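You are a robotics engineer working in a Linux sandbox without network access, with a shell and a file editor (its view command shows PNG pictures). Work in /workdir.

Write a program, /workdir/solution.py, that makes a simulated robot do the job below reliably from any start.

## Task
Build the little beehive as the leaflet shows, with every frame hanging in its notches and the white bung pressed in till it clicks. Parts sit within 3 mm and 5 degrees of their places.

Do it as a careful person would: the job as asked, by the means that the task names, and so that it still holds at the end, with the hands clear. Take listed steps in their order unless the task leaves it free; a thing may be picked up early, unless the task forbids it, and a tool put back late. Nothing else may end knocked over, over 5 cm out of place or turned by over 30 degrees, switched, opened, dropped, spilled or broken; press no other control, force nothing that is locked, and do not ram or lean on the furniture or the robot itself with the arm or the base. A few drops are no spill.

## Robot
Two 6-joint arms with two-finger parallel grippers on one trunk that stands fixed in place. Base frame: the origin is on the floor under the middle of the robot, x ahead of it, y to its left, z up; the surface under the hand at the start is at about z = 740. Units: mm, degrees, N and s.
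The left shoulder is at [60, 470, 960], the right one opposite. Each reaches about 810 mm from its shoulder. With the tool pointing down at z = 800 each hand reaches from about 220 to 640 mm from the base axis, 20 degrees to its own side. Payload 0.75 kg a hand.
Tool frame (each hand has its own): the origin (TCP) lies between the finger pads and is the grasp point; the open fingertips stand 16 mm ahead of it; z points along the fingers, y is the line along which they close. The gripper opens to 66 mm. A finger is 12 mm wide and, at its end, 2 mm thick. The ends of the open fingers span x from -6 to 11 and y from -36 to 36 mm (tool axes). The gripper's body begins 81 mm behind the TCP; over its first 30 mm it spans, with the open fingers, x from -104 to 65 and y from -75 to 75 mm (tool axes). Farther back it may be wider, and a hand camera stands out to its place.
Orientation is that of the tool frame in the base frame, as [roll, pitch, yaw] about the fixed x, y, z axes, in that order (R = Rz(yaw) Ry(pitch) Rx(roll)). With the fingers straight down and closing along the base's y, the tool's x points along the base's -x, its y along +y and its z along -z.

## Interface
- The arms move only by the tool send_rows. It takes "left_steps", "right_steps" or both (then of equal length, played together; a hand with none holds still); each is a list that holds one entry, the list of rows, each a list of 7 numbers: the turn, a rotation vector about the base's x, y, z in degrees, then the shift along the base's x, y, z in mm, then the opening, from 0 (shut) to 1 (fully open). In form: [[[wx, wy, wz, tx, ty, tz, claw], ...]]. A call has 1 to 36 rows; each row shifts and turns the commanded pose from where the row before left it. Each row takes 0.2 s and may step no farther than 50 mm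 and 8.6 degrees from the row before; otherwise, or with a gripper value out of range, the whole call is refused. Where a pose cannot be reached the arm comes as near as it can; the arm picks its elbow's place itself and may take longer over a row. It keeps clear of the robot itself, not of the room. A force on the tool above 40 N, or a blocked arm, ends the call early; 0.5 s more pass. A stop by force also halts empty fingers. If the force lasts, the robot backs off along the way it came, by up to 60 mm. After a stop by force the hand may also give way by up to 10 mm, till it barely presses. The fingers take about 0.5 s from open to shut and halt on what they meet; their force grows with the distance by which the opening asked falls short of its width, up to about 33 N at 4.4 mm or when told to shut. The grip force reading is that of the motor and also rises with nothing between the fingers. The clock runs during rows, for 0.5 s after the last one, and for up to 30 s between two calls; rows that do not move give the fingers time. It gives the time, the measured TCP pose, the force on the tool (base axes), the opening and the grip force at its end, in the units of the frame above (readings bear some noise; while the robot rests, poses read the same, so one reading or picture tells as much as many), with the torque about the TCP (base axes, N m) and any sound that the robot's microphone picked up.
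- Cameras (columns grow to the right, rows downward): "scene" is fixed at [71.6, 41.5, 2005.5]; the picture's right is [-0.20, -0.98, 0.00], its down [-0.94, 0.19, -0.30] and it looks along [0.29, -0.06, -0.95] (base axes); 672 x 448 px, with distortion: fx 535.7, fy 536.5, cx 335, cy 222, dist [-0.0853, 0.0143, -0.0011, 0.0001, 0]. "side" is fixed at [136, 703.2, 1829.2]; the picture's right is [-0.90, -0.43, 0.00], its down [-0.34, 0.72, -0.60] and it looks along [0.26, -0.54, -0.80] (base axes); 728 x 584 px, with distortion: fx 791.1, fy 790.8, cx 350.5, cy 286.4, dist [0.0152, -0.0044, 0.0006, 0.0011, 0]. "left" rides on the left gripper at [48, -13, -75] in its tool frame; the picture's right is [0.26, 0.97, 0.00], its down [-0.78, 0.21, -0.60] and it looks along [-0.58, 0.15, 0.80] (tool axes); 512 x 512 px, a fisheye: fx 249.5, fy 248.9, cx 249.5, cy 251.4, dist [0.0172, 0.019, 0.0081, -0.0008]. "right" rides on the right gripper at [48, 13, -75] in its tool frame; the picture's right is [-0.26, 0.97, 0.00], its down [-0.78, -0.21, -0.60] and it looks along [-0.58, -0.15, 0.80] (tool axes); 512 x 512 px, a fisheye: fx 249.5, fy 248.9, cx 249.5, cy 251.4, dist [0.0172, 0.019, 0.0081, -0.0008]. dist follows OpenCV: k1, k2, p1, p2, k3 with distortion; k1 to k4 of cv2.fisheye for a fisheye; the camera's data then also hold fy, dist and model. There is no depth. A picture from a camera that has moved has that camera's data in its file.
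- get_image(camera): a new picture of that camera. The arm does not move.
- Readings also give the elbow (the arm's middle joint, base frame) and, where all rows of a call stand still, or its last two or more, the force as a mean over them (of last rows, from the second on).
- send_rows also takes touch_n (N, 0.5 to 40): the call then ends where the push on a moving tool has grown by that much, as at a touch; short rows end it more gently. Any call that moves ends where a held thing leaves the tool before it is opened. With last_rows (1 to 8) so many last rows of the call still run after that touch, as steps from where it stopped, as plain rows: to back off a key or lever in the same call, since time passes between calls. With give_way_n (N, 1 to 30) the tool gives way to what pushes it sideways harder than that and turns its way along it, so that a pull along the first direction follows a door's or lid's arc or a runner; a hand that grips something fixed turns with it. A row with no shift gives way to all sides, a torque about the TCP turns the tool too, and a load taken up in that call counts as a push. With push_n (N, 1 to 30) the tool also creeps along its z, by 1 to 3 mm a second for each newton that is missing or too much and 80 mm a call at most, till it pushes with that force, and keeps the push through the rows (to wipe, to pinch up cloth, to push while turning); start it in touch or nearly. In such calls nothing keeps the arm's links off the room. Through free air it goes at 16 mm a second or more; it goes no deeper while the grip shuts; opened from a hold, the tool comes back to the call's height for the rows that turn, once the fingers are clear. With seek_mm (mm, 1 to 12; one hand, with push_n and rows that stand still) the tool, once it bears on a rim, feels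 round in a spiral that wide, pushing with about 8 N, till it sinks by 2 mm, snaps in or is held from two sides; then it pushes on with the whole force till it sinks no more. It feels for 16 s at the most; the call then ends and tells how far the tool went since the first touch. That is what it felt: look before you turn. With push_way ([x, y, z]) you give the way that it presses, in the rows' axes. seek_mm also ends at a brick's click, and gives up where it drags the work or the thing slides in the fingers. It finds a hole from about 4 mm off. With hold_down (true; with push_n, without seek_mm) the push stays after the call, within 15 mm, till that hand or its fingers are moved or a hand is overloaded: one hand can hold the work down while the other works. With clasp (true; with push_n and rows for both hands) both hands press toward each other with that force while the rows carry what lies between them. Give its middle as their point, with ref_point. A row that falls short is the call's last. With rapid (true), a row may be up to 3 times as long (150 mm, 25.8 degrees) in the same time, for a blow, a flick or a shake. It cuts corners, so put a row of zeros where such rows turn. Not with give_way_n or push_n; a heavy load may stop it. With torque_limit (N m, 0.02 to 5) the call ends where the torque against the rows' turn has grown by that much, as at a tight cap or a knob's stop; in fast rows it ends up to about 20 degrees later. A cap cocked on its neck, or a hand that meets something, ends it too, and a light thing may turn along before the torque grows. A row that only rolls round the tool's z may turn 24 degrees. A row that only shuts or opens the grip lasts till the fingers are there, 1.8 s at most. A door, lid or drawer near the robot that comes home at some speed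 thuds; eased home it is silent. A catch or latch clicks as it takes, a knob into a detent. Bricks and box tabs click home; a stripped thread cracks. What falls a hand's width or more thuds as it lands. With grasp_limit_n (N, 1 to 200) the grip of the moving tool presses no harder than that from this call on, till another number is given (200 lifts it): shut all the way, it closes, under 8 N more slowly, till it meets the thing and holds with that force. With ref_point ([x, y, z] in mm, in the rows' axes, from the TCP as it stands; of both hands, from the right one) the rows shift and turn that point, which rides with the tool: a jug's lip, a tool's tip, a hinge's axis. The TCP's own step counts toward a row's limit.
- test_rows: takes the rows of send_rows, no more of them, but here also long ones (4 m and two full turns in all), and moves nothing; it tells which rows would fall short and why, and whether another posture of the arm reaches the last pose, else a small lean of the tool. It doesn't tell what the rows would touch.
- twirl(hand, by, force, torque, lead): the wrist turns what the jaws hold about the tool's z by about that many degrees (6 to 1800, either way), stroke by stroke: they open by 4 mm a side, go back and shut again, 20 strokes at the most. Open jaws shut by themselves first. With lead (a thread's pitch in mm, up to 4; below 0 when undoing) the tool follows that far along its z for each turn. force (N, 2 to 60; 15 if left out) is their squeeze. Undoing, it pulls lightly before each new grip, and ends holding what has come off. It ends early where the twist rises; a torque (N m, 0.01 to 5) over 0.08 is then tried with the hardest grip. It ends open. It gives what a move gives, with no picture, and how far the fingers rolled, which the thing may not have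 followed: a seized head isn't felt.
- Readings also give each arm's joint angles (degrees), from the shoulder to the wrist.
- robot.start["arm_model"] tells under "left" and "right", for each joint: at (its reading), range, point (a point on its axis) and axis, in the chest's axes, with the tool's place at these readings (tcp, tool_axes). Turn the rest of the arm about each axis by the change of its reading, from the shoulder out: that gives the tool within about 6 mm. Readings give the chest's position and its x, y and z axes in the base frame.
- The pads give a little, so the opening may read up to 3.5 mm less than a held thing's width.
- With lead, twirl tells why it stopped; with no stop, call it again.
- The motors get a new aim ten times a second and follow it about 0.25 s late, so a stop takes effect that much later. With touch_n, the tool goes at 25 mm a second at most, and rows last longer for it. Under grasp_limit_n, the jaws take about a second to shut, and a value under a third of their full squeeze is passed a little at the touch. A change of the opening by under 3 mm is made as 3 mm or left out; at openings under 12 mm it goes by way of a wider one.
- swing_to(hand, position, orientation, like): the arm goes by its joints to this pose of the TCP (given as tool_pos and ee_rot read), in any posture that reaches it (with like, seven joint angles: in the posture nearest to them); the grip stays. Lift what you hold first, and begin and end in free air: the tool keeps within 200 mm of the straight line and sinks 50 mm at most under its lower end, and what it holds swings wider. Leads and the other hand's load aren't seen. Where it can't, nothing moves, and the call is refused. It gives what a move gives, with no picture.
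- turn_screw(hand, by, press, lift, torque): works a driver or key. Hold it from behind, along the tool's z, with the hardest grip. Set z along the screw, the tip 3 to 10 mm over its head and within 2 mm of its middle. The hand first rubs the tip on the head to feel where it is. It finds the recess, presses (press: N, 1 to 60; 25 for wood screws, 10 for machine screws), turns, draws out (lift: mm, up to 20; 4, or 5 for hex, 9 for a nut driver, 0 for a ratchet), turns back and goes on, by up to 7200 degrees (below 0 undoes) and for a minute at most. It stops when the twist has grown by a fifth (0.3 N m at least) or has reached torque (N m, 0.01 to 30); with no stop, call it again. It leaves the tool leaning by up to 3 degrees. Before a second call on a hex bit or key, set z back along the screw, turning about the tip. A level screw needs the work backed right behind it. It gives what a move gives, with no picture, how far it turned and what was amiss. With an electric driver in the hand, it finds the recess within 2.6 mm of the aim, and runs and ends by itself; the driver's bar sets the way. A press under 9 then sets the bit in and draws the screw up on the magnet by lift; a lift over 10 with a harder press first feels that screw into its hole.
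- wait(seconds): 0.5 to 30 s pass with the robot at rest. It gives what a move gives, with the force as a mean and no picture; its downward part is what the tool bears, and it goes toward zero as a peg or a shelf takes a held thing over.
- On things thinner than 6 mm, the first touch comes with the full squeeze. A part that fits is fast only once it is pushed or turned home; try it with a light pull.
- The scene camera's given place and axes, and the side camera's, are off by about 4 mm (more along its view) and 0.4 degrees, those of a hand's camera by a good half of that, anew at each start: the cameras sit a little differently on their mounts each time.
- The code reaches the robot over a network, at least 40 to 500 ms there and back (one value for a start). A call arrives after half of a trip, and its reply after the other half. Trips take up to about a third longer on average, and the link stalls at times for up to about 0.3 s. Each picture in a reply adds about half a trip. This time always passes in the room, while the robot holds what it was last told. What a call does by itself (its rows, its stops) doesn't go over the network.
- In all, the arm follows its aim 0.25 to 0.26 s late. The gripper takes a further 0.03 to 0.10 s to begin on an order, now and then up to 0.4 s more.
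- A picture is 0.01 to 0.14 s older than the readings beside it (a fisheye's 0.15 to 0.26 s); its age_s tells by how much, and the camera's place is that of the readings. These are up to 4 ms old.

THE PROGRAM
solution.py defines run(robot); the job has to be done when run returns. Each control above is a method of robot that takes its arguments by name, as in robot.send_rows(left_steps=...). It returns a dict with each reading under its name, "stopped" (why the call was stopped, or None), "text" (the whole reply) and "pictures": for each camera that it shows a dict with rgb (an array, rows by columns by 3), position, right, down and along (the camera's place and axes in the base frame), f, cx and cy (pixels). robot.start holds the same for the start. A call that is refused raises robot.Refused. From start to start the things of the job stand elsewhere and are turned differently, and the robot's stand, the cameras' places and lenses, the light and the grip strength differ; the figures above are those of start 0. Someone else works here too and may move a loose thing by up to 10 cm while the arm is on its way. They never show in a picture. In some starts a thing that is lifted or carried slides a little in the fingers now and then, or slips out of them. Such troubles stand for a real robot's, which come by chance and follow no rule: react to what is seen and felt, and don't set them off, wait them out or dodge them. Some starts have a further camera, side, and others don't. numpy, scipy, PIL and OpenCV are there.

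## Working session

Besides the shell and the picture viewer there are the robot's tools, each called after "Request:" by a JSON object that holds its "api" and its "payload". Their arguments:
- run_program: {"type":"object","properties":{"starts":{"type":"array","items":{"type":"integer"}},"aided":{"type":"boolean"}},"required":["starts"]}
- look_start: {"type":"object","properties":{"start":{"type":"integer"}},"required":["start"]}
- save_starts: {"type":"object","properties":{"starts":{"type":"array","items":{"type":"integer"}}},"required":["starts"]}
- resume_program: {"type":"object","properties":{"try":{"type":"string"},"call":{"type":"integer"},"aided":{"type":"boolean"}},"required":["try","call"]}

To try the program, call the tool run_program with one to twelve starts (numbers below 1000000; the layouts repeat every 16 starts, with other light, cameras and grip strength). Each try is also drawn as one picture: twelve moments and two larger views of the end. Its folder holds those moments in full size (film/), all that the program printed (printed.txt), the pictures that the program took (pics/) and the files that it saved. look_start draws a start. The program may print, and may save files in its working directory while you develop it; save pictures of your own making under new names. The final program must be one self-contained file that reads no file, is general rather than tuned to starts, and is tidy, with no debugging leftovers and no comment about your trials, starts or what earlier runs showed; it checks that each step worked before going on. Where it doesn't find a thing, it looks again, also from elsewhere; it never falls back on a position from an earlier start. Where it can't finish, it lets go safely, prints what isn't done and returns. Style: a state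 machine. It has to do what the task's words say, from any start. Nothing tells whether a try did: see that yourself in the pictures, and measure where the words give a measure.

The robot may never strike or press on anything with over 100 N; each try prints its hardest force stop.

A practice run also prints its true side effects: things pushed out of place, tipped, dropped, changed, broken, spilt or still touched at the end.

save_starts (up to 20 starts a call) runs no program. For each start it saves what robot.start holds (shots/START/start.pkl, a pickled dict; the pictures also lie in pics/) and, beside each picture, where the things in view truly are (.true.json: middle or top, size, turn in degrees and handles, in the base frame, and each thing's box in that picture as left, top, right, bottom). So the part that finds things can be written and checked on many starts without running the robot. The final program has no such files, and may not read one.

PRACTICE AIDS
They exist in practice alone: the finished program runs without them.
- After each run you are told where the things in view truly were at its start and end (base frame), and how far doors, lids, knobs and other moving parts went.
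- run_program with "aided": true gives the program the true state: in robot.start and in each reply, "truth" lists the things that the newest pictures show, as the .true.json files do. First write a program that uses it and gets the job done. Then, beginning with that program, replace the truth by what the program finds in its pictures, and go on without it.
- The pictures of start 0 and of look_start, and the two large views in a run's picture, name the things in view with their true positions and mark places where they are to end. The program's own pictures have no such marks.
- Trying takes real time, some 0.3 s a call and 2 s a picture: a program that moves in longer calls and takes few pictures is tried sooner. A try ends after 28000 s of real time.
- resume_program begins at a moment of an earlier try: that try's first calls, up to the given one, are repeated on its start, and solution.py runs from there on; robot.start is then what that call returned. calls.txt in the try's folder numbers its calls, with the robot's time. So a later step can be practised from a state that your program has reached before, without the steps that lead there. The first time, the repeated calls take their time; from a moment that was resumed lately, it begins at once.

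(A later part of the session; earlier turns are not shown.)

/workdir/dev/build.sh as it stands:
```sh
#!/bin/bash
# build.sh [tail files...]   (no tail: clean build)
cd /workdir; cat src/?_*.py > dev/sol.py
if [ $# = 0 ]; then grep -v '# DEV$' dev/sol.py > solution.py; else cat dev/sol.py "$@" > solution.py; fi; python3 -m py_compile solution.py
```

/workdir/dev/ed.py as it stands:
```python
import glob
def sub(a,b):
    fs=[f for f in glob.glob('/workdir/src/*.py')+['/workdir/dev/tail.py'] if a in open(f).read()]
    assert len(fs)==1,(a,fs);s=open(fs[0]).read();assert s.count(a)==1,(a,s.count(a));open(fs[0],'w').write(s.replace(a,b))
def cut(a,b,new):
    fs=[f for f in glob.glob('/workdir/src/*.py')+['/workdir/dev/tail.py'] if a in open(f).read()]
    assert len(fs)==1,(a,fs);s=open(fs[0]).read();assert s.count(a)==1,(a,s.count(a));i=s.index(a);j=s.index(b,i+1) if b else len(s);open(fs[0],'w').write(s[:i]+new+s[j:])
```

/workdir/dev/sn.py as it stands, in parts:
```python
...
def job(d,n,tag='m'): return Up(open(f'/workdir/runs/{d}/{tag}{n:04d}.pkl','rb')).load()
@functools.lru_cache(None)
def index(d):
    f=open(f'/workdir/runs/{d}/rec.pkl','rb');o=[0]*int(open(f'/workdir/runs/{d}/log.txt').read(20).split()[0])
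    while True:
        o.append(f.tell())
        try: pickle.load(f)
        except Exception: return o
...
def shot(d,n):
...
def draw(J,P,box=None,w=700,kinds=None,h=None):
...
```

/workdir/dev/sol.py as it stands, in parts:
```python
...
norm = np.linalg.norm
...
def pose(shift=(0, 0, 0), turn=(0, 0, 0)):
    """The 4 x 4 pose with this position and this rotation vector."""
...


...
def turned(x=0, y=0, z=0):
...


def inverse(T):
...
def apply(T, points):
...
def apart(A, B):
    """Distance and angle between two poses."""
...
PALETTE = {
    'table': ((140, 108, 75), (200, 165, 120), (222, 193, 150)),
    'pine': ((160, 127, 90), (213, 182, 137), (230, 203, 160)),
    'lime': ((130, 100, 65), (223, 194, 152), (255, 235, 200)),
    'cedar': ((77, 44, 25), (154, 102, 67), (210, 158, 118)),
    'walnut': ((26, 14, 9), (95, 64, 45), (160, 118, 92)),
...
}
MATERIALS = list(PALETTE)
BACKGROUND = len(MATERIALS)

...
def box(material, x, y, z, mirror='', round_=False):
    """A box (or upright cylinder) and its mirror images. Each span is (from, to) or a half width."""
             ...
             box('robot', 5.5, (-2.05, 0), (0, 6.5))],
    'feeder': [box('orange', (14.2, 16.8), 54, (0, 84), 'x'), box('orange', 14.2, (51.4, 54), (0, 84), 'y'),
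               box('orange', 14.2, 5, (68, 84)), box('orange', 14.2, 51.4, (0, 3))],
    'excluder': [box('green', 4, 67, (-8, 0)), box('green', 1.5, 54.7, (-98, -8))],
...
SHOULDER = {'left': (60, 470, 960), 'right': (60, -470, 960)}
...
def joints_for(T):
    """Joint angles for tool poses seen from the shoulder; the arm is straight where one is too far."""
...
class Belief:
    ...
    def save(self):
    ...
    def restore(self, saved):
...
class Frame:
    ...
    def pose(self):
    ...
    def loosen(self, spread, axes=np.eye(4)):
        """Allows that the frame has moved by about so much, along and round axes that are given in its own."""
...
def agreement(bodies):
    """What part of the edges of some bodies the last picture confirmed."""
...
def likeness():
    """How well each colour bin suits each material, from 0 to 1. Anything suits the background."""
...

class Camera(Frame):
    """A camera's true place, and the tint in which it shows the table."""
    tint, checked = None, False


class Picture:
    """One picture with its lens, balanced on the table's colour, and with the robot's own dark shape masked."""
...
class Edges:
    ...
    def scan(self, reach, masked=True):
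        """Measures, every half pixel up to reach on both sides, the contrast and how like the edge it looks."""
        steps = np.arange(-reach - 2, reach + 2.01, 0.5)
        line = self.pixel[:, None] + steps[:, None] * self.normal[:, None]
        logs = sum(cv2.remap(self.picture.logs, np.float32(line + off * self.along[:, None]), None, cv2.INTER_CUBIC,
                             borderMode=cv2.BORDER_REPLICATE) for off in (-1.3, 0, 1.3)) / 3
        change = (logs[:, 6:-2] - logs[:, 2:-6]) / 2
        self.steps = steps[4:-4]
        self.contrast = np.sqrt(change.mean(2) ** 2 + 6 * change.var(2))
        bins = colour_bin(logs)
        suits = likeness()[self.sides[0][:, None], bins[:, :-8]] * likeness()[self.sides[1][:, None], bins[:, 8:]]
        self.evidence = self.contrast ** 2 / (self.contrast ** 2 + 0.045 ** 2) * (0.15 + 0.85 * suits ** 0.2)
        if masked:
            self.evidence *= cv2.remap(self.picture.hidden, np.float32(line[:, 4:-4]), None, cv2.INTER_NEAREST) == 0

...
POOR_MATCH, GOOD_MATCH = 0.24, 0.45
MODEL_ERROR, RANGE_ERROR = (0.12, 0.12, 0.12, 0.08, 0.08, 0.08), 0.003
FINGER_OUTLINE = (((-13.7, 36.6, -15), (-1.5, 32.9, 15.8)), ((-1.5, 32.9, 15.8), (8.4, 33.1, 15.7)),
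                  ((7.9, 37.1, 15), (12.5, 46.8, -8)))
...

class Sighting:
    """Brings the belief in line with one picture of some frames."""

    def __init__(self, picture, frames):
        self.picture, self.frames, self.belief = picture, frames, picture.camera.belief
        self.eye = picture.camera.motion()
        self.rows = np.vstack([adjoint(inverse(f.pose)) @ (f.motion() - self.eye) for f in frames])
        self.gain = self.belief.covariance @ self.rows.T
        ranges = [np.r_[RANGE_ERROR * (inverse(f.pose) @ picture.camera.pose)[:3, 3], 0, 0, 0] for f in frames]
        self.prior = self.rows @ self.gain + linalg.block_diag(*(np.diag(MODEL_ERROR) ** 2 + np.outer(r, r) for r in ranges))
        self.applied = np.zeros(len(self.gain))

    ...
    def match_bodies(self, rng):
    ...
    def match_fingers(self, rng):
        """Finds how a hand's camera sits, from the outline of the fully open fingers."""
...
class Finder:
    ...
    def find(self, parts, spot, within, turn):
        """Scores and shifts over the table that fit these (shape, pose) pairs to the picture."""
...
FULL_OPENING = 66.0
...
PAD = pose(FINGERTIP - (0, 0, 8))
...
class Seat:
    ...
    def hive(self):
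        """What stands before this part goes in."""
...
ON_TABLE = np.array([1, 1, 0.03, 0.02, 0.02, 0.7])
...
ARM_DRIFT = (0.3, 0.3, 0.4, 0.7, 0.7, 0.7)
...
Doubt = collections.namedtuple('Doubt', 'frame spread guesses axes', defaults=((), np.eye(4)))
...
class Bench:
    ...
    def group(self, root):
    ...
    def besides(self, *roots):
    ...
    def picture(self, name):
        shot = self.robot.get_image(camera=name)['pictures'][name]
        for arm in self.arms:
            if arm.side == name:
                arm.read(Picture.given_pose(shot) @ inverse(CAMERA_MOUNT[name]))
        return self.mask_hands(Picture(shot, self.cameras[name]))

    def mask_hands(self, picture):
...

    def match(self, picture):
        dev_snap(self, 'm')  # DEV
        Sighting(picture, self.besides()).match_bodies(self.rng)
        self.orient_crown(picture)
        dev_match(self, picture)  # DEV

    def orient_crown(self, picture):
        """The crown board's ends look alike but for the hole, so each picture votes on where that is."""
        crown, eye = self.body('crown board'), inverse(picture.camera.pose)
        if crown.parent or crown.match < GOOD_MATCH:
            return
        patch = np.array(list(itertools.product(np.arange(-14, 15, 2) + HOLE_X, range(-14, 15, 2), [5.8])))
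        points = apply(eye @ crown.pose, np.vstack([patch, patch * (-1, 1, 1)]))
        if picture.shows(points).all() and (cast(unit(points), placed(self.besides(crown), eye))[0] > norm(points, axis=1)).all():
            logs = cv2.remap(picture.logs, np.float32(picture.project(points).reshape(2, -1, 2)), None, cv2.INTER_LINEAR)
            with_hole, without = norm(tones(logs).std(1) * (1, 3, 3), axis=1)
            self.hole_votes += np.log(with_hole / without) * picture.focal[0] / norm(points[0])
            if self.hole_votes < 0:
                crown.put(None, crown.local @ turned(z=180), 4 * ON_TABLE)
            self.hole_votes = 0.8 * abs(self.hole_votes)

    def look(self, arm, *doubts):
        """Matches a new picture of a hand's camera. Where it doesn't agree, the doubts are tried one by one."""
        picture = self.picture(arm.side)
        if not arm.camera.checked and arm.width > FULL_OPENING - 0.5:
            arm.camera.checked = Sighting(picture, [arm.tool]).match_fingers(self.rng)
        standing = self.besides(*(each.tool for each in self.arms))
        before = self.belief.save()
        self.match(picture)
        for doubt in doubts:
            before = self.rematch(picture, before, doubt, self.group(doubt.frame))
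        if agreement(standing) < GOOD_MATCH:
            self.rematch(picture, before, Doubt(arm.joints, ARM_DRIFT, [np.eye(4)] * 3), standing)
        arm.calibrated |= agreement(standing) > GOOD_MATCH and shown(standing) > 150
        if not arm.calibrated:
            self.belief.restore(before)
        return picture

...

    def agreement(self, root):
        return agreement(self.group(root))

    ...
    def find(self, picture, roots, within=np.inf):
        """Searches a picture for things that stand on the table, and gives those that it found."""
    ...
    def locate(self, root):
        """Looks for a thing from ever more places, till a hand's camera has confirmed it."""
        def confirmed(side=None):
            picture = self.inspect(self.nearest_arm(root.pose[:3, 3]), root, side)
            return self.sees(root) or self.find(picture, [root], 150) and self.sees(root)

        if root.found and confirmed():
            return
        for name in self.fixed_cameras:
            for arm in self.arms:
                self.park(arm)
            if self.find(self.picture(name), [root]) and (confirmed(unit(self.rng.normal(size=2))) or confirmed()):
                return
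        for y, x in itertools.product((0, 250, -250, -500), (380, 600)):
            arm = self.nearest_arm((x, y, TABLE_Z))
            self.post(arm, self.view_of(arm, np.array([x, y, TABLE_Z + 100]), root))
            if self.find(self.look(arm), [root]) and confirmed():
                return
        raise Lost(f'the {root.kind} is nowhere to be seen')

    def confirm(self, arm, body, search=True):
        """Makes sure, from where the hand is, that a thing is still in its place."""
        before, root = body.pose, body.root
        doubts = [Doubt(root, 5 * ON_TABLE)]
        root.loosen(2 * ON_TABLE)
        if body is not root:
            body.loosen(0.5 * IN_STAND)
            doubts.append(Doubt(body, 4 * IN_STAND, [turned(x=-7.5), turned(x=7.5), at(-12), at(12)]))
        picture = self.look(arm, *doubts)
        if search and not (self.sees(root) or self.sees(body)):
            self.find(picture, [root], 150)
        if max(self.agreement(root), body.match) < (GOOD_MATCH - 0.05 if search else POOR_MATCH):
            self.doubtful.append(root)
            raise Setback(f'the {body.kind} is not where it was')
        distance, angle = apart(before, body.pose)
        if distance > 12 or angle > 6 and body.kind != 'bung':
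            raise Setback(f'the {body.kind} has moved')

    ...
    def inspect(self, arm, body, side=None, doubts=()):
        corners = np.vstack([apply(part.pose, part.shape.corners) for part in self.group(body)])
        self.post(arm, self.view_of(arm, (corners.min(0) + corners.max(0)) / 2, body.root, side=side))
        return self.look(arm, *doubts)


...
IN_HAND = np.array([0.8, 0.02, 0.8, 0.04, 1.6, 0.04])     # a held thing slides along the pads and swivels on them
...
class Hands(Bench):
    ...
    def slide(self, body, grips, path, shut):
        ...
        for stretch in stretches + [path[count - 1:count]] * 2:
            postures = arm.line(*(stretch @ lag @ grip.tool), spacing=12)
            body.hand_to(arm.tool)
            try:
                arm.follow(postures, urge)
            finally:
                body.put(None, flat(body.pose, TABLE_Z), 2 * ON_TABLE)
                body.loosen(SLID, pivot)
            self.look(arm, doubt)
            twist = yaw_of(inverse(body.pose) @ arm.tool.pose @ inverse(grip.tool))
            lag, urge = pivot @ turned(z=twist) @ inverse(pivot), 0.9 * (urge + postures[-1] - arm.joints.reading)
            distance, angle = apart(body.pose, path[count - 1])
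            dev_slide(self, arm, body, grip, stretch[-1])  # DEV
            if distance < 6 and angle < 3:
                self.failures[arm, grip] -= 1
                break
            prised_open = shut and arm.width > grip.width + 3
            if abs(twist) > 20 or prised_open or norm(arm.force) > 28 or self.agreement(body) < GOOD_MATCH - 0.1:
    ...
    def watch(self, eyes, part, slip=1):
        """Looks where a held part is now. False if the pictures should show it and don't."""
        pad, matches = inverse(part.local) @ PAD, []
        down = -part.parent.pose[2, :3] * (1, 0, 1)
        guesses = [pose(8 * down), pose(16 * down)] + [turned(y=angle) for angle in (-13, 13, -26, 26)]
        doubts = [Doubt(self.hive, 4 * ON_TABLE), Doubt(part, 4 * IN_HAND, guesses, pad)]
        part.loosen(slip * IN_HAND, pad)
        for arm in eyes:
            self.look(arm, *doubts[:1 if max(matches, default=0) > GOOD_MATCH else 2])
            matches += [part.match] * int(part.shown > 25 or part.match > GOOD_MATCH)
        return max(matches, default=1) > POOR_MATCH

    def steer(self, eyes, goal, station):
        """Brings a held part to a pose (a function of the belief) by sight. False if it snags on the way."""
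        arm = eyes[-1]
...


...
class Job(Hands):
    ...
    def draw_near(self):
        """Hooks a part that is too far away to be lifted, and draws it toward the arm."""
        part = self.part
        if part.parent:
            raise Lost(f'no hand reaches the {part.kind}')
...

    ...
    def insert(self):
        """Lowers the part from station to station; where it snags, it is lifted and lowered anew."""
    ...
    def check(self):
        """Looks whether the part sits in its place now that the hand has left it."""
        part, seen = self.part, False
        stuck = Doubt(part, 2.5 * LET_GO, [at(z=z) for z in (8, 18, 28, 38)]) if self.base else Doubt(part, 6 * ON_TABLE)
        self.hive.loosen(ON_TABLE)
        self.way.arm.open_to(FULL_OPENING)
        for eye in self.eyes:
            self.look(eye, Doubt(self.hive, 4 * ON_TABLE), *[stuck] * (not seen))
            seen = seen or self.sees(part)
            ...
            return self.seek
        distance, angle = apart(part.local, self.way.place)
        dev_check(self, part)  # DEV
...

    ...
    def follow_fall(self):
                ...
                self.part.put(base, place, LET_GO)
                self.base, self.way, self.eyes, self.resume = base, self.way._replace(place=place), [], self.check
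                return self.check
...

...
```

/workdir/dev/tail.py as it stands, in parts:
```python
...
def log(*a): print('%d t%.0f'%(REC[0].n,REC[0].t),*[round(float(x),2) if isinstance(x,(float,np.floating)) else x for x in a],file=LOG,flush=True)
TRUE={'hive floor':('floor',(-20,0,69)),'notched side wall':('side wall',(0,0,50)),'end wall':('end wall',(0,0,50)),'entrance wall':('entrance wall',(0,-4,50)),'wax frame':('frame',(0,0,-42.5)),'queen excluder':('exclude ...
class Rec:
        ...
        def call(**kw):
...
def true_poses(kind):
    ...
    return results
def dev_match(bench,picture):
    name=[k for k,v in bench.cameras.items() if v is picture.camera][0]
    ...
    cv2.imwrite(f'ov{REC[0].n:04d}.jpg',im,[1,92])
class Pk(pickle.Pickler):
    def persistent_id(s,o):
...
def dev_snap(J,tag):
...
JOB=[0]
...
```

View /workdir/dev/a.png

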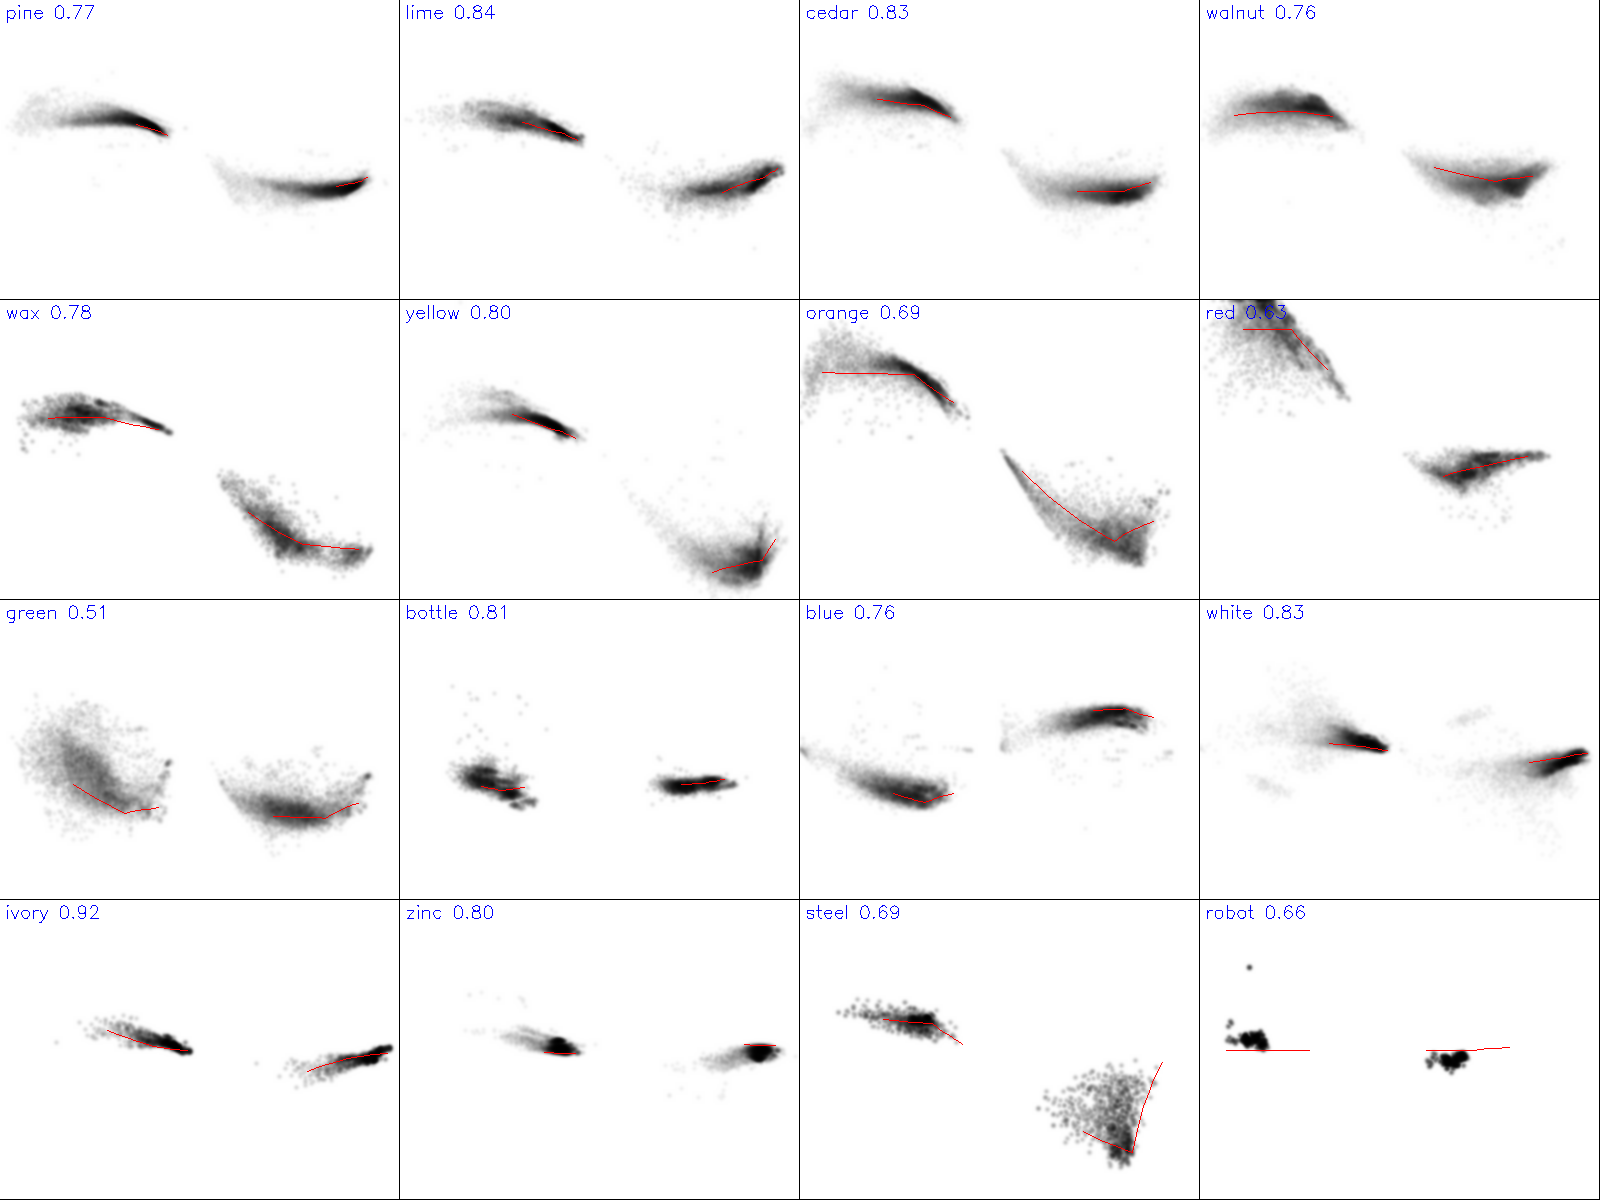

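```bash
cd /workdir/dev; export OMP_NUM_THREADS=1 OPENBLAS_NUM_THREADS=1; cp -r ../src /tmp/src_014; cat > bw.py <<'E'
"""benchmark of watch(): bw.py perturbation"""
from sn import *
import glob,multiprocessing as mp,re
pert=float(sys.argv[1]);step=int(sys.argv[2]) if len(sys.argv)>2 else 3
exec(os.environ.get('X',''))
class Fake:
    def __init__(s,calls): s.c={c[1]['camera']:c[2] for c in calls}
    def get_image(s,camera): return s.c[camera]
def one(a):
    d,n=a;C=[call(d,n-1),call(d,n)]
    if C[0][0]!='get_image' or C[1][0]!='get_image': return
    J=job(d,n-1);J.robot=Fake(C);arm=J.way.arm;p=arm.load
    for x in J.arms: x.calibrated=True
    tr=[t for c in C for t in c[2].get('truth',[])];S.REC[0]=type('R',(),{'truth':tr});S.JOB[0]=J
    rng=np.random.default_rng(n);ref=p.local;J.rng=rng
    if pert:
        p.local=PAD@pose(pert*rng.normal(size=3)*(2,0,2),(0,pert*3*rng.normal(),0))@inverse(PAD)@p.local
    ok=J.watch(J.eyes,p,3);c=true_poses(p.kind);h=true_poses('floor')
    if not c or not h: return
    T,t=min(c,key=lambda v:norm((v[0]-p.pose)[:3,3]));m=TRUE[t['name']][1];e=apply(inverse(h[0][0])@T,m)-apply(inverse(J.hive.pose)@p.pose,m)
    return p.kind,d,n,norm(e),p.match,ok
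A=[(d.split('/')[-1],int(l.split()[0])) for d in sorted(glob.glob('/workdir/runs/01[3-9]*')) if '013_start49' not in d for l in open(d+'/log.txt') if ' steer ' in l][::step]
import time;t0=time.time();R=[r for r in mp.Pool(2).map(one,A,10) if r]
for k in dict.fromkeys(r[0] for r in R):
    X=np.array([r[3:] for r in R if r[0]==k],float);print(f'{k[:4]} n{len(X)} err {np.median(X[:,0]):.2f} bad {(X[:,0]>2.6).sum()} m {np.percentile(X[:,1],10):.2f}/{np.median(X[:,1]):.2f} no {(X[:,2]==0).sum()}',end=' | ')
print('\n',' '.join(f'{r[1][1:3]}/{r[1][9:]}:{r[2]}:{r[0][:3]}={r[3]:.0f}' for r in R if r[3]>2.6 or not r[5]),f'{time.time()-t0:.0f}s')
E
python3 bw.py 1 2
cat > /tmp/e.py <<'E'
import sys;sys.path.insert(0,'/workdir/dev')
from ed import *
sub("""MATERIALS = list(PALETTE)
""","""# How much more than wood's these colours vary when seen from near by.
SHEEN = {'wax': 1.3, 'yellow': 1.7, 'orange': 2, 'red': 2.2, 'green': 2.2, 'blue': 1.6, 'white': 1.4, 'steel': 2.5}
MATERIALS = list(PALETTE)
""")
sub("""class Camera(Frame):
    \"\"\"A camera's true place, and the tint in which it shows the table.\"\"\"
    tint, checked = None, False
""","""class Camera(Frame):
    \"\"\"A camera's true place, the tint in which it shows the table, and its last tally of standing things.\"\"\"
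    tint, checked, shown, match = None, False, 0, 0
""")
sub("""class Camera(Frame):""","""@functools.lru_cache(None)
def rough_likeness():
    return likeness() ** np.float32([[0.2 / SHEEN.get(material, 1) ** 2] for material in (*MATERIALS, None)])


class Camera(Frame):""")
sub("""        suits = likeness()[self.sides[0][:, None], bins[:, :-8]] * likeness()[self.sides[1][:, None], bins[:, 8:]]
        self.evidence = self.contrast ** 2 / (self.contrast ** 2 + 0.045 ** 2) * (0.15 + 0.85 * suits ** 0.2)""",
"""        suits = rough_likeness()[self.sides[0][:, None], bins[:, :-8]] * rough_likeness()[self.sides[1][:, None], bins[:, 8:]]
        self.evidence = self.contrast ** 2 / (self.contrast ** 2 + 0.045 ** 2) * (0.15 + 0.85 * suits)""")
sub("""[box('orange', (14.2, 16.8), 54, (0, 84), 'x'), box('orange', 14.2, (51.4, 54), (0, 84), 'y'),
               box('orange', 14.2, 5, (68, 84)), box('orange', 14.2, 51.4, (0, 3))]""","""[box('orange', (14.1, 16.6), 53.7, (0, 84), 'x'), box('orange', 14.1, (51.5, 53.7), (0, 84), 'y'),
               box('orange', 14.1, 5.7, (68, 84)), box('orange', 14.1, 51.5, (0, 3))]""")
sub("MODEL_ERROR, RANGE_ERROR = (0.12, 0.12, 0.12, 0.08, 0.08, 0.08), 0.003\n","")
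sub("""class Sighting:""","""def model_error(frame, camera):
    \"\"\"The covariance of what small faults of a model do to its pose in a picture.\"\"\"
    size = norm(np.ptp(frame.shape.bounds, axis=0)) if isinstance(frame, Body) else 340
    distance = np.r_[1.3 / size * (inverse(frame.pose) @ camera.pose)[:3, 3], 0, 0, 0]
    return np.diag(np.repeat((0.14, 27 / size), 3) ** 2) + np.outer(distance, distance)


class Sighting:""")
cut("        ranges = [np.r_[RANGE_ERROR","        self.applied = np.zeros","""        self.prior = self.rows @ self.gain + linalg.block_diag(*(model_error(f, picture.camera) for f in frames))
""")
cut("    def match(self, picture):","    def orient_crown",'''    def match(self, *pictures):
        """Matches pictures one after the other; each body keeps its tally over all of them."""
        bodies, standing, tallies = self.besides(), self.besides(*(arm.tool for arm in self.arms)), []
        for picture in pictures:
            Sighting(picture, bodies).match_bodies(self.rng)
            self.orient_crown(picture)
            picture.camera.shown, picture.camera.match = shown(standing), agreement(standing)
            tallies.append([(body.shown, body.match) for body in bodies])
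        for body, (counts, matches) in zip(bodies, np.transpose(tallies, (1, 2, 0))):
            body.shown, body.match = counts.sum(), counts @ matches / max(counts.sum(), 1)

''')
cut("    def look(self, arm, *doubts):","    def agreement(self, root):",'''    def look(self, eyes, *doubts):
        """Matches new pictures of some hands' cameras. Where they don't agree, the doubts are tried one by one."""
        pictures = [self.picture(arm.side) for arm in eyes]
        for arm, picture in zip(eyes, pictures):
            if not arm.camera.checked and arm.width > FULL_OPENING - 0.5:
                arm.camera.checked = Sighting(picture, [arm.tool]).match_fingers(self.rng)
        before = self.belief.save()
        self.match(*pictures)
        tests = [(doubt, self.group(doubt.frame)) for doubt in doubts]
        drifts = [(Doubt(arm.joints, ARM_DRIFT, [np.eye(4)] * 3), [arm.camera]) for arm in eyes if arm.camera.match < GOOD_MATCH]
        for doubt, judged in sorted(drifts + tests, key=lambda test: test[0].frame.parent is not None):
            before = self.rematch(pictures, before, doubt, judged)
        for arm in eyes:
            arm.calibrated |= arm.camera.match > GOOD_MATCH and arm.camera.shown > 150
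            if not arm.calibrated:
                self.belief.restore(before)
        dev_match(self, *pictures)  # DEV
        return pictures[-1]

    def rematch(self, pictures, before, doubt, judged):
        """Matches pictures anew from each guess till the judged things agree. Gives the belief that led to the best."""
        best = agreement(judged), before, self.belief.save()
        for number, guess in enumerate([np.eye(4), *doubt.guesses]):
            if best[0] > GOOD_MATCH + 0.15 * (number == 0) or shown(judged) < 20:
                break
            self.belief.restore(before)
            doubt.frame.local = doubt.frame.local @ doubt.axes @ guess @ inverse(doubt.axes)
            doubt.frame.loosen(doubt.spread, doubt.axes)
            start = self.belief.save()
            self.match(*(pictures if number % 2 else pictures[::-1]))
            if agreement(judged) - (1 + 2 * bool(number)) / max(shown(judged), 1) > max(best[0] + 0.06, GOOD_MATCH - 0.05):
                best = agreement(judged), start, self.belief.save()
            self.belief.restore(best[2])
        return best[1]

''')
sub("""        return self.mask_hands(Picture(shot, self.cameras[name]))""","""        dev_snap(self, 'm')  # DEV
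        return self.mask_hands(Picture(shot, self.cameras[name]))""")
sub("""        self.match(picture)
        return found""","""        self.match(picture)
        dev_match(self, picture)  # DEV
        return found""")
sub("""        self.match(picture)
        gone =""","""        self.match(picture)
        dev_match(self, picture)  # DEV
        gone =""")
sub("self.find(self.look(arm), [root])","self.find(self.look([arm]), [root])")
sub("picture = self.look(arm, *doubts)","picture = self.look([arm], *doubts)")
sub("return self.look(arm, *doubts)","return self.look([arm], *doubts)")
sub("""            self.look(arm, doubt)
            twist""","""            self.look([arm], doubt)
            twist""")
sub("        self.look(arm, doubt)\n","        self.look([arm], doubt)\n")
sub("        self.look(arm)\n","        self.look([arm])\n")
cut("        pad, matches = inverse(part.local) @ PAD, []","    def steer(",'''        pad, down = inverse(part.local) @ PAD, -part.parent.pose[2, :3] * (1, 0, 1)
        guesses = [np.eye(4), pose(8 * down), pose(16 * down)] + [turned(y=angle) for angle in (-13, 13, -26, 26)]
        part.loosen(slip * IN_HAND, pad)
        self.look(eyes, Doubt(self.hive, 4 * ON_TABLE), Doubt(part, 4 * IN_HAND, guesses, pad))
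        return part.match > POOR_MATCH or part.shown < 25

''')
cut("        for eye in self.eyes:\n            self.look(eye, Doubt","        distance, angle = apart(part.local, self.way.place)",'''        self.look(self.eyes, Doubt(self.hive, 4 * ON_TABLE), stuck)
        best = part.match
        for eye in self.arms:
            if best < GOOD_MATCH:
                self.inspect(eye, part, -part.pose[:2, 1] if part.kind == 'gate' else None, [stuck])
                best = max(best, part.match)
        if best < (POOR_MATCH + GOOD_MATCH) / 2:
            return self.seek
''')
sub("        part, seen = self.part, False\n","        part = self.part\n")
sub("self.way._replace(place=place), [], self.check","self.way._replace(place=place), [self.way.arm], self.check")
cut("def dev_match(bench,picture):","class Pk(","""def dev_match(bench,*pictures):
    log('  look',' '.join(f'{k}{v.match:.1f}' for p in pictures for k,v in bench.cameras.items() if v is p.camera).replace('0.','.'),' '.join(f'{b.kind[:3]}{b.match:.1f}'.replace('0.','.') for b in bench.besides() if b.shown))
""")
E
python3 /tmp/e.py; ./build.sh dev/tail.py; python3 bw.py 1 2
```

```text
side n41 err 1.27 bad 0 m 0.62/0.80 no 0 | end  n33 err 1.50 bad 3 m 0.39/0.72 no 0 | entr n26 err 1.30 bad 0 m 0.45/0.68 no 0 | feed n40 err 1.94 bad 7 m 0.19/0.37 no 2 | excl n11 err 1.70 bad 1 m 0.23/0.32 no 1 | fram n47 err 1.19 bad 3 m 0.32/0.51 no 0 | crow n9 err 0.64 bad 0 m 0.86/0.89 no 0 | gate n37 err 1.21 bad 5 m 0.42/0.51 no 0 | bung n4 err 1.30 bad 0 m 0.72/0.96 no 0 | roof n3 err 2.48 bad 1 m 0.75/0.75 no 0 | 
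 13/48:289:end=5 13/62:425:gat=3 13/62:494:gat=3 13/62:500:gat=3 13/62:616:gat=5 13/62:672:gat=3 14/49:207:end=3 14/55:487:fee=3 14/55:514:fee=3 14/55:546:fee=4 14/55:572:fee=3 14/55:603:fee=3 14/55:633:fee=3 14/55:704:fee=5 14/55:831:fee=2 14/55:1001:fra=4 14/55:1062:fra=4 14/55:1093:fra=5 14/66:912:roo=4 14/69:276:end=3 14/69:448:fee=3 14/69:507:exc=6 82s
side n41 err 1.40 bad 0 m 0.70/0.77 no 0 | end  n33 err 1.88 bad 4 m 0.72/0.82 no 0 | entr n26 err 1.28 bad 0 m 0.68/0.84 no 0 | feed n40 err 1.23 bad 0 m 0.55/0.69 no 0 | excl n11 err 1.54 bad 0 m 0.61/0.72 no 0 | fram n47 err 1.17 bad 3 m 0.50/0.65 no 0 | crow n9 err 0.85 bad 0 m 0.79/0.82 no 0 | gate n37 err 1.30 bad 3 m 0.76/0.82 no 0 | bung n4 err 1.26 bad 0 m 0.83/0.94 no 0 | roof n3 err 2.56 bad 1 m 0.84/0.86 no 0 | 
 13/48:289:end=5 13/62:494:gat=3 13/62:500:gat=3 13/62:616:gat=4 14/49:195:end=3 14/55:294:end=3 14/55:1062:fra=4 14/55:1093:fra=5 14/55:1101:fra=4 14/66:912:roo=4 14/69:276:end=3 57s
```

```bash
cd /workdir/dev; export OMP_NUM_THREADS=1 OPENBLAS_NUM_THREADS=1; ./lg 014_start55 1005 1150 | cut -c1-120; ./lg 014_start66 855 932 | cut -c1-130; ./lg 014_start69 771 792 a | cut -c1-150
```

```text
1007 CHECK frame [.9 -.3 .3 -.2 .5 .2] T-B [-.5 .1 -.8] tilt 0
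1007 == choose frame
1008 plan 1 [474.2 -51.7 -3.5]
1008 == take frame left grip [-.0 -34.9 7.4] tilt 30 lean 0 slide .0 cost .2
1022 == carry frame
1026 == insert frame
1036 TROUBLE the frame does not go in
1036 == recover frame
1038 == carry frame
1043 == insert frame
1046 z98 [-.7 3.4 -4.6 -5.5 -.0 .2] hand [-1.6 3.7 13.2] Fz -2.7 T-B [.4 2.5 -1.1] tilt 6
1049 z98 [-.2 -.8 -1.1 -.4 .0 .1] hand [-1.3 3.7 13.4] Fz -3.0 T-B [-.2 1.9 -.4] tilt 1
1052 z50 [-1.9 5.7 18.4 -7.3 .8 .7] hand [-.8 2.4 22.8] Fz 12.2 T-B [-.2 .5 -.3] tilt 7
1055 z98 [.0 -.5 -2.6 -.7 -.2 .1] hand [-1.0 2.3 23.0] Fz -3.3 T-B [-.9 .4 .1] tilt 1
1059 z50 [-.0 -.3 -2.1 -.1 -.4 -.2] hand [-1.0 2.3 23.0] Fz -.8 T-B [-.8 .1 -.4] tilt 1
1062 z13 [.3 -.2 .0 .1 .0 -.2] hand [-1.0 2.3 23.0] Fz 1.1 T-B [-.7 1.3 -.5] tilt 0
1065 z-0 [-.1 .2 .9 .7 .1 -.0] hand [-.9 2.6 22.2] Fz 1.3 T-B [-.2 1.3 -.4] tilt 0
1065 == release frame
1068 == check frame
1071 CHECK frame [-.1 -.7 .3 .0 -.4 .2] T-B [.1 1.1 -.8] tilt 0
1071 == choose frame
1072 plan 1 [474.4 -51.5 -3.6]
1072 == take frame left grip [-.0 -4.9 7.4] tilt 30 lean 0 slide .0 cost .1
1083 == carry frame
1088 == insert frame
1093 z98 [.2 -1.8 1.1 .2 -.1 .0] hand [1.8 2.0 1.9] Fz -.5 T-B [-.5 -1.4 -1.6] tilt 2
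1098 z98 [.6 -.3 -2.3 .3 .3 -.3] hand [2.0 2.3 1.7] Fz -.8 T-B [-.3 -.9 -1.2] tilt 1
1101 z50 [.2 .5 -.4 -.3 -.2 .1] hand [2.0 2.4 1.8] Fz -2.6 T-B [-.3 -.5 -1.1] tilt 1
1107 z13 [1.2 -.7 -1.8 -.2 -.1 .1] hand [2.1 2.4 1.8] Fz -1.9 T-B [.5 -.7 -1.7] tilt 1
1113 z13 [-1.0 -1.7 -.0 -.7 .2 .2] hand [2.1 2.4 1.8] Fz -2.1 T-B [.0 -.9 -1.5] tilt 1
1117 z13 [.1 -.4 1.5 -.4 .1 -.0] hand [2.1 2.4 1.8] Fz -2.6 T-B [.3 -.5 -1.0] tilt 1
1120 z-0 [-.2 .5 1.5 -.4 -.0 -.2] hand [2.0 2.4 1.9] Fz 1.8 T-B [.2 -.5 -1.0] tilt 1
1120 == release frame
1123 == check frame
1128 CHECK frame [-.1 .5 .3 -.2 -.1 .1] T-B [-.0 .3 -.8] tilt 0
1128 == choose frame
1129 plan 1 [474.3 -51.6 -3.7]
1129 == take crown board right grip [-2.2 .0 26.4] tilt 20 lean 0 slide .0 cost .0
1146 == carry crown board
1148 TROUBLE the left hand finds no free way out
1148 Traceback (most recent call last):
1148 END cpu 357.41
855 == draw_near roof
870 slide [.3 -4.0 1.2] grip [-1.0 1.4 3.7 -.6 .2 -1.2] w 24.4 F [11.0 .3 -1.7] agree .88
872 slide [-.3 -3.2 .2] grip [-.9 1.4 3.5 -.0 -.2 -1.6] w 24.4 F [15.4 1.2 -1.9] agree .9
874 slide [-.1 -1.1 .0] grip [.2 .8 -.5 -.0 -.1 -1.5] w 24.1 F [14.3 -.4 -3.2] agree .88
879 == choose roof
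880 plan 0 [507.8 -24.0 13.7]
880 == take roof right grip [-2.5 .0 57.2] tilt 40 lean 0 slide .0 cost .2
896 == carry roof
902 == insert roof
906 z50 [-.0 1.6 -.9 -.0 -.1 -.0] hand [-.1 -.1 -.2] Fz -3.9 T-B [.9 -.9 -1.1] tilt 0
909 z36 [-.5 .4 -.2 -.1 .2 -.1] hand [-.1 -.2 -.2] Fz .0 T-B [1.0 -.8 -.8] tilt 0
912 z5 [1.3 2.4 .1 -.1 .2 -.0] hand [-.2 -.2 -.2] Fz -1.5 T-B [-1.0 -3.8 -1.1] tilt 0
918 z5 [-.4 .9 -1.3 -.1 .2 .0] hand [-.3 .0 -.5] Fz -7.4 T-B [-.4 -2.1 -.7] tilt 0
921 z0 [.8 1.0 2.5 -.0 -.1 .1] hand [-.4 .2 -.5] Fz -6.7 T-B [-.4 -2.4 -.5] tilt 0
924 z0 [.3 1.2 .8 .0 .2 .2] hand [-.4 .3 .0] Fz -.9 T-B [-.0 -2.5 -.8] tilt 0
924 == release roof
927 == check roof
930 CHECK roof [.2 .9 .8 -.0 .1 .1] T-B [.1 -2.2 -.8] tilt 0
930 == choose roof
930 == finish roof
932 END cpu 228.34
771 look scene lea1.0 roo.7 rac.9 sid1.0 cra.9 cro.9 flo.8 blo.5
771 plan 0 [460.5 -32.4 -104.3]
771 == take roof right grip [2.5 -.0 57.2] tilt 40 lean 0 slide .0 cost .2
773 look right lea.8 roo.9
776 look right lea.6 roo.6
779 look right lea.7 roo.7
783 == carry roof
784 look right lea.8 roo.6
786 >> {'stopped': 'stopped in row 5 (right hand): the force on the tool passed its limit at 40 N (the readings are from after the stop); the commande
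786 TROUBLE the right arm stopped: stopped in row 5 (right hand): the force on the tool passed its limit at 40 N (the readings are from after the stop
786 == recover roof
789 == carry roof
790 look right lea.2 roo.5
790 look right lea.2 roo.5
790 look right lea.4 roo.5
790 look right lea.4 roo.5
790 look right lea.4 roo.5
790 look right lea.4 roo.5
791 >> {'stopped': 'stopped in row 6 (right hand): the force on the tool passed its limit at 40 N (the readings are from after the stop); the commande
791 TROUBLE the right arm stopped: stopped in row 6 (right hand): the force on the tool passed its limit at 40 N (the readings are from after the stop
791 == recover roof
```

```bash
cd /workdir/dev; export OMP_NUM_THREADS=1 OPENBLAS_NUM_THREADS=1; ls ../runs/014_start69/film; python3 - <<'E'
from sn import *
import glob
A=[]
for n in (3,790):
    J,P=shot('014_start69',n);A.append(draw(J,P,(0,0,P.size[0],P.size[0]),w=560,h=560))
f=sorted(glob.glob('../runs/014_start69/film/*'))
im=cv2.imread('../runs/014_start69/film.png');print(im.shape);h=im.shape[0]
im=im[int(h*.6):];im=cv2.resize(im,(1120,int(im.shape[0]*1120/im.shape[1])))
cv2.imwrite('a.png',np.vstack([np.hstack(A),im]))
for n in (783,785,786,791,826,828,830):
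    c=call('014_start69',n);r=c[2];print(n,c[0],list(c[1]),r.get('right_tool_pos'),r.get('right_contact_force'),r.get('right_wrist_torque'),r.get('right_elbow'),r.get('right_joint angles'))
E
```

```text
00_0s.png
01_51s.png
02_135s.png
03_238s.png
04_444s.png
05_672s.png
06_863s.png
07_1047s.png
08_1270s.png
09_1448s.png
10_1695s.png
11_1818s.png
(1000, 1280, 3)
783 send_rows ['right_steps'] [731.8, -469.5, 817.4] [0.6, 0.7, -6.0] [-0.09, -0.08, -0.03] [339.1, -495.9, 1082.1] [-5.4, 55.3, 0.0, 56.1, 31.5, 37.8, -54.8]
785 send_rows ['left_steps'] [731.8, -469.5, 817.5] [-1.0, 0.8, -6.9] [-0.07, 0.0, 0.01] [339.1, -495.9, 1082.1] [-5.4, 55.3, 0.0, 56.1, 31.5, 37.8, -54.8]
786 send_rows ['right_steps'] [713.5, -468.7, 808.9] [6.3, -0.9, -2.1] [-0.05, 0.21, 0.1] [339.1, -495.9, 1082.1] [-5.4, 55.2, 0.0, 55.4, 26.5, 44.4, -48.7]
791 send_rows ['right_steps'] [706.1, -461.7, 970.0] [-14.8, 0.7, -8.2] [0.07, -0.18, 0.01] [327.0, -492.0, 1107.0] [-4.6, 50.0, 0.0, 32.9, 18.4, 73.9, -34.4]
826 send_rows ['right_steps'] [718.8, -471.0, 800.0] [-0.1, -1.1, -0.4] [-0.17, 0.29, 0.05] [349.9, -491.0, 1054.0] [-4.1, 60.8, 0.0, 43.8, 16.8, 53.6, -40.7]
828 send_rows ['right_steps'] [711.2, -470.5, 806.4] [-14.5, 0.7, -3.0] [-0.02, -0.46, -0.13] [350.0, -491.3, 1055.1] [-4.1, 60.7, 0.0, 42.0, 15.8, 58.4, -38.9]
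830 send_rows ['right_steps'] [705.0, -470.1, 807.8] [-14.0, 1.1, -2.3] [0.04, 0.06, -0.03] [350.0, -491.3, 1055.1] [-4.1, 60.7, 0.0, 41.3, 15.2, 61.1, -38.2]
```

View /workdir/dev/a.png

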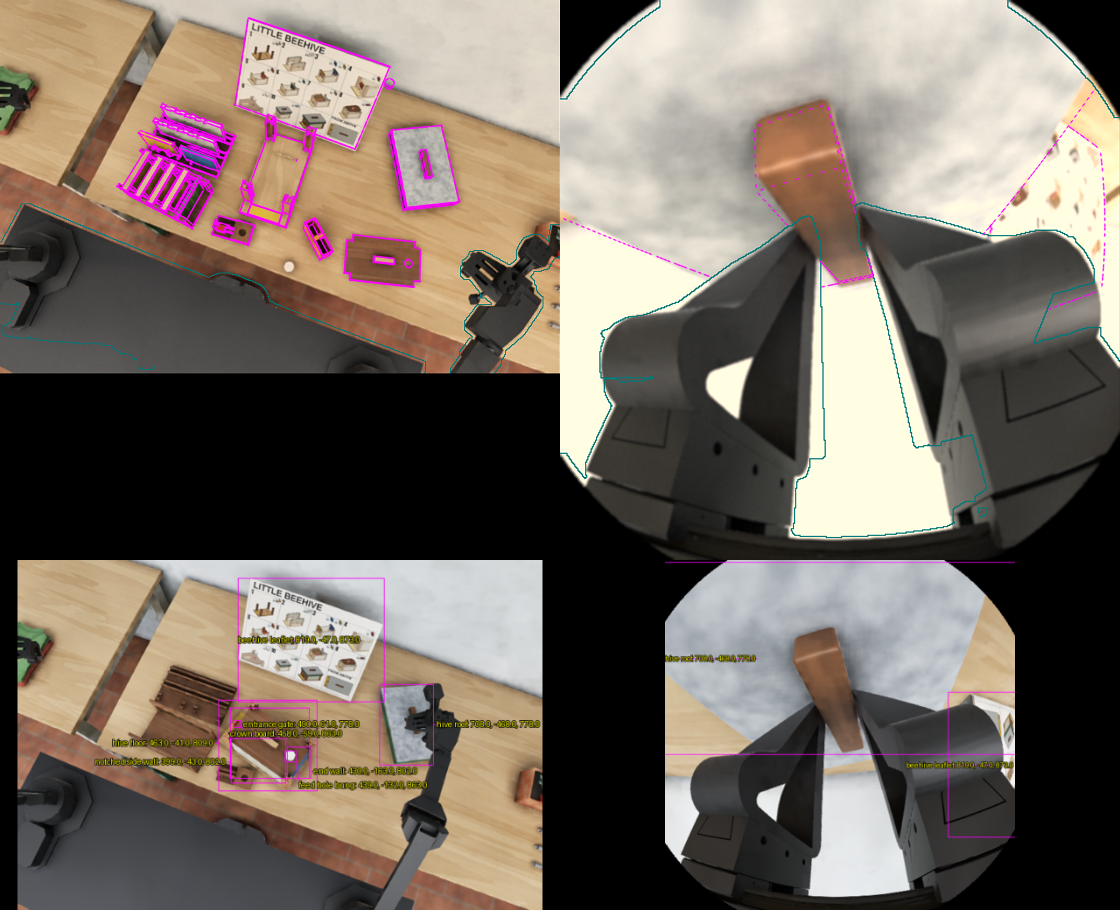

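```bash
cd /workdir/dev; export OMP_NUM_THREADS=1 OPENBLAS_NUM_THREADS=1; cat > cq.py <<'E'
"""cq.py run side tag n0 n1: commanded against read joints"""
from sn import *
d,side,tag,n0,n1=sys.argv[1:];n0=int(n0);J=job(d,n0,tag);arm=[a for a in J.arms if a.side==side][0];C=arm.command.copy();Q=lambda T:joints_for(inverse(pose(SHOULDER[side]))@T)
print('learnt',arm.learnt[:,1:3].ravel())
for n in range(n0+1,int(n1)+1):
    k,kw,r=call(d,n)
    if k=='get_image' or (k=='send_rows' and side+'_steps' not in kw): continue
    T=pose(r[side+'_tool_pos'],Rotation.from_euler('xyz',r[side+'_ee_rot'],degrees=True).as_rotvec(degrees=True));qs=[]
    if k=='swing_to': C=pose(kw['position'],Rotation.from_euler('xyz',kw['orientation'],degrees=True).as_rotvec(degrees=True));qs=[Q(C)]
    else:
        for row in kw[side+'_steps'][0]:
            p=C[:3,3]+row[3:6];C=pose(turn=row[:3])@C;C[:3,3]=p;qs.append(Q(C))
    qs=np.array(qs);i=slice(0,7) if r['stopped'] else slice(-2,None)
    print(n,'t%.1f'%r['time'],len(qs),'cmd2',qs[i,1],'cmd3',qs[i,2],'q',Q(T)[1:5],'F',r[side+'_contact_force'],'STOP' if r['stopped'] else '')
    if r['stopped']: C=T;print('   ',r['text'][:0])
E
python3 cq.py 014_start69 right take 771 792; python3 - <<'E'
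from sn import *
print(call('014_start69',786)[2]['text'][-900:])
E
```

```text
learnt [-0.2  0.5 -0.2  0.2]
772 t1702.3 23 cmd2 [52.0 51.2] cmd3 [55.2 55.0] q [52.3 54.9 29.2 41.5] F [-13.6, 1.5, -0.2] 
774 t1705.7 8 cmd2 [53.3 52.4] cmd3 [56.2 56.0] q [53.7 55.8 30.7 39.1] F [-2.5, 0.9, 1.0] 
775 t1708.7 10 cmd2 [56.9 56.1] cmd3 [56.0 56.1] q [57.3 56.3 34.0 35.5] F [-3.5, 0.4, 1.7] 
777 t1710.8 1 cmd2 [55.6] cmd3 [56.2] q [57.3 56.3 33.8 35.5] F [7.9, -1.8, -1.9] 
778 t1712.6 3 cmd2 [55.6 55.6] cmd3 [56.2 56.2] q [57.4 56.2 34.0 35.5] F [10.6, -1.9, -0.4] 
780 t1716.0 8 cmd2 [52.0 52.8] cmd3 [55.8 56.0] q [55.9 56.4 32.0 37.3] F [16.2, -2.1, -6.9] 
781 t1718.4 7 cmd2 [51.5 52.4] cmd3 [55.6 55.8] q [55.6 56.1 32.0 37.5] F [6.9, -1.0, -7.1] 
782 t1720.6 6 cmd2 [51.3 52.2] cmd3 [55.8 55.8] q [55.2 56.4 32.6 36.9] F [16.8, -1.6, -6.7] 
783 t1722.8 6 cmd2 [52.2 52.2] cmd3 [55.5 55.6] q [55.2 56.3 31.6 37.7] F [0.6, 0.7, -6.0] 
786 t1731.8 32 cmd2 [51.9 48.4 45.4 43.0 41.2 40.1 40.0] cmd3 [56.5 56.7 55.2 53.5 50.5 46.3 40.1] q [55.1 55.6 26.6 44.4] F [6.3, -0.9, -2.1] STOP
    
787 t1733.4 3 cmd2 [55.1 55.1] cmd3 [55.6 55.6] q [55.1 55.5 26.6 44.3] F [4.7, -0.3, -1.7] 
788 t1738.9 22 cmd2 [47.2 46.4] cmd3 [37.1 37.3] q [48.8 32.6 19.3 69.8] F [-21.3, 0.8, -8.5] 
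789 t1740.1 1 cmd2 [48.8] cmd3 [32.6] q [50.0 32.9 19.2 70.1] F [-17.5, 1.8, -6.3] 
791 t1743.6 24 cmd2 [46.7 45.1 43.9 43.9 42.2 40.6 38.9] cmd3 [32.7 32.1 30.7 30.7 34.4 37.6 40.8] q [49.9 33.2 18.5 73.8] F [-14.8, 0.7, -8.2] STOP
    
792 t1745.3 3 cmd2 [49.9 49.9] cmd3 [33.2 33.2] q [49.8 32.9 18.5 73.9] F [-19.1, 1.5, -7.4] 
]
left_contact_force: [-0.1, 0.2, -0.9]
left_wrist_torque: [0.02, -0.02, -0.04]
left_gripper_width: 66.0
left_gripper_force: 0.1
left_joint angles: [-20.2, -14.7, 0.0, 99.3, -0.2, 75.3, -0.2]
left_elbow: [43.1, 463.9, 1264.8]
right_tool_pos: [713.5, -468.7, 808.9]
right_ee_rot: [179.2, 33.1, -151.9]
right_contact_force: [6.3, -0.9, -2.1]
right_wrist_torque: [-0.05, 0.21, 0.1]
right_gripper_width: 17.7
right_gripper_force: 30.9
right_joint angles: [-5.4, 55.2, 0.0, 55.4, 26.5, 44.4, -48.7]
right_elbow: [339.1, -495.9, 1082.1]
right joints allow a turn about the tool's z of: [220.0, -120.0]
chest position: [-0.0, -0.0, 960.1]
chest axes: [[1.0, 0.0, -0.0001], [0.0, 1.0, 0.0], [0.0001, 0.0, 1.0]]
stops so far: 1, the hardest at 40 N
stopped in row 5 (right hand): the force on the tool passed its limit at 40 N (the readings are from after the stop); the commanded pose is now the measured one
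```

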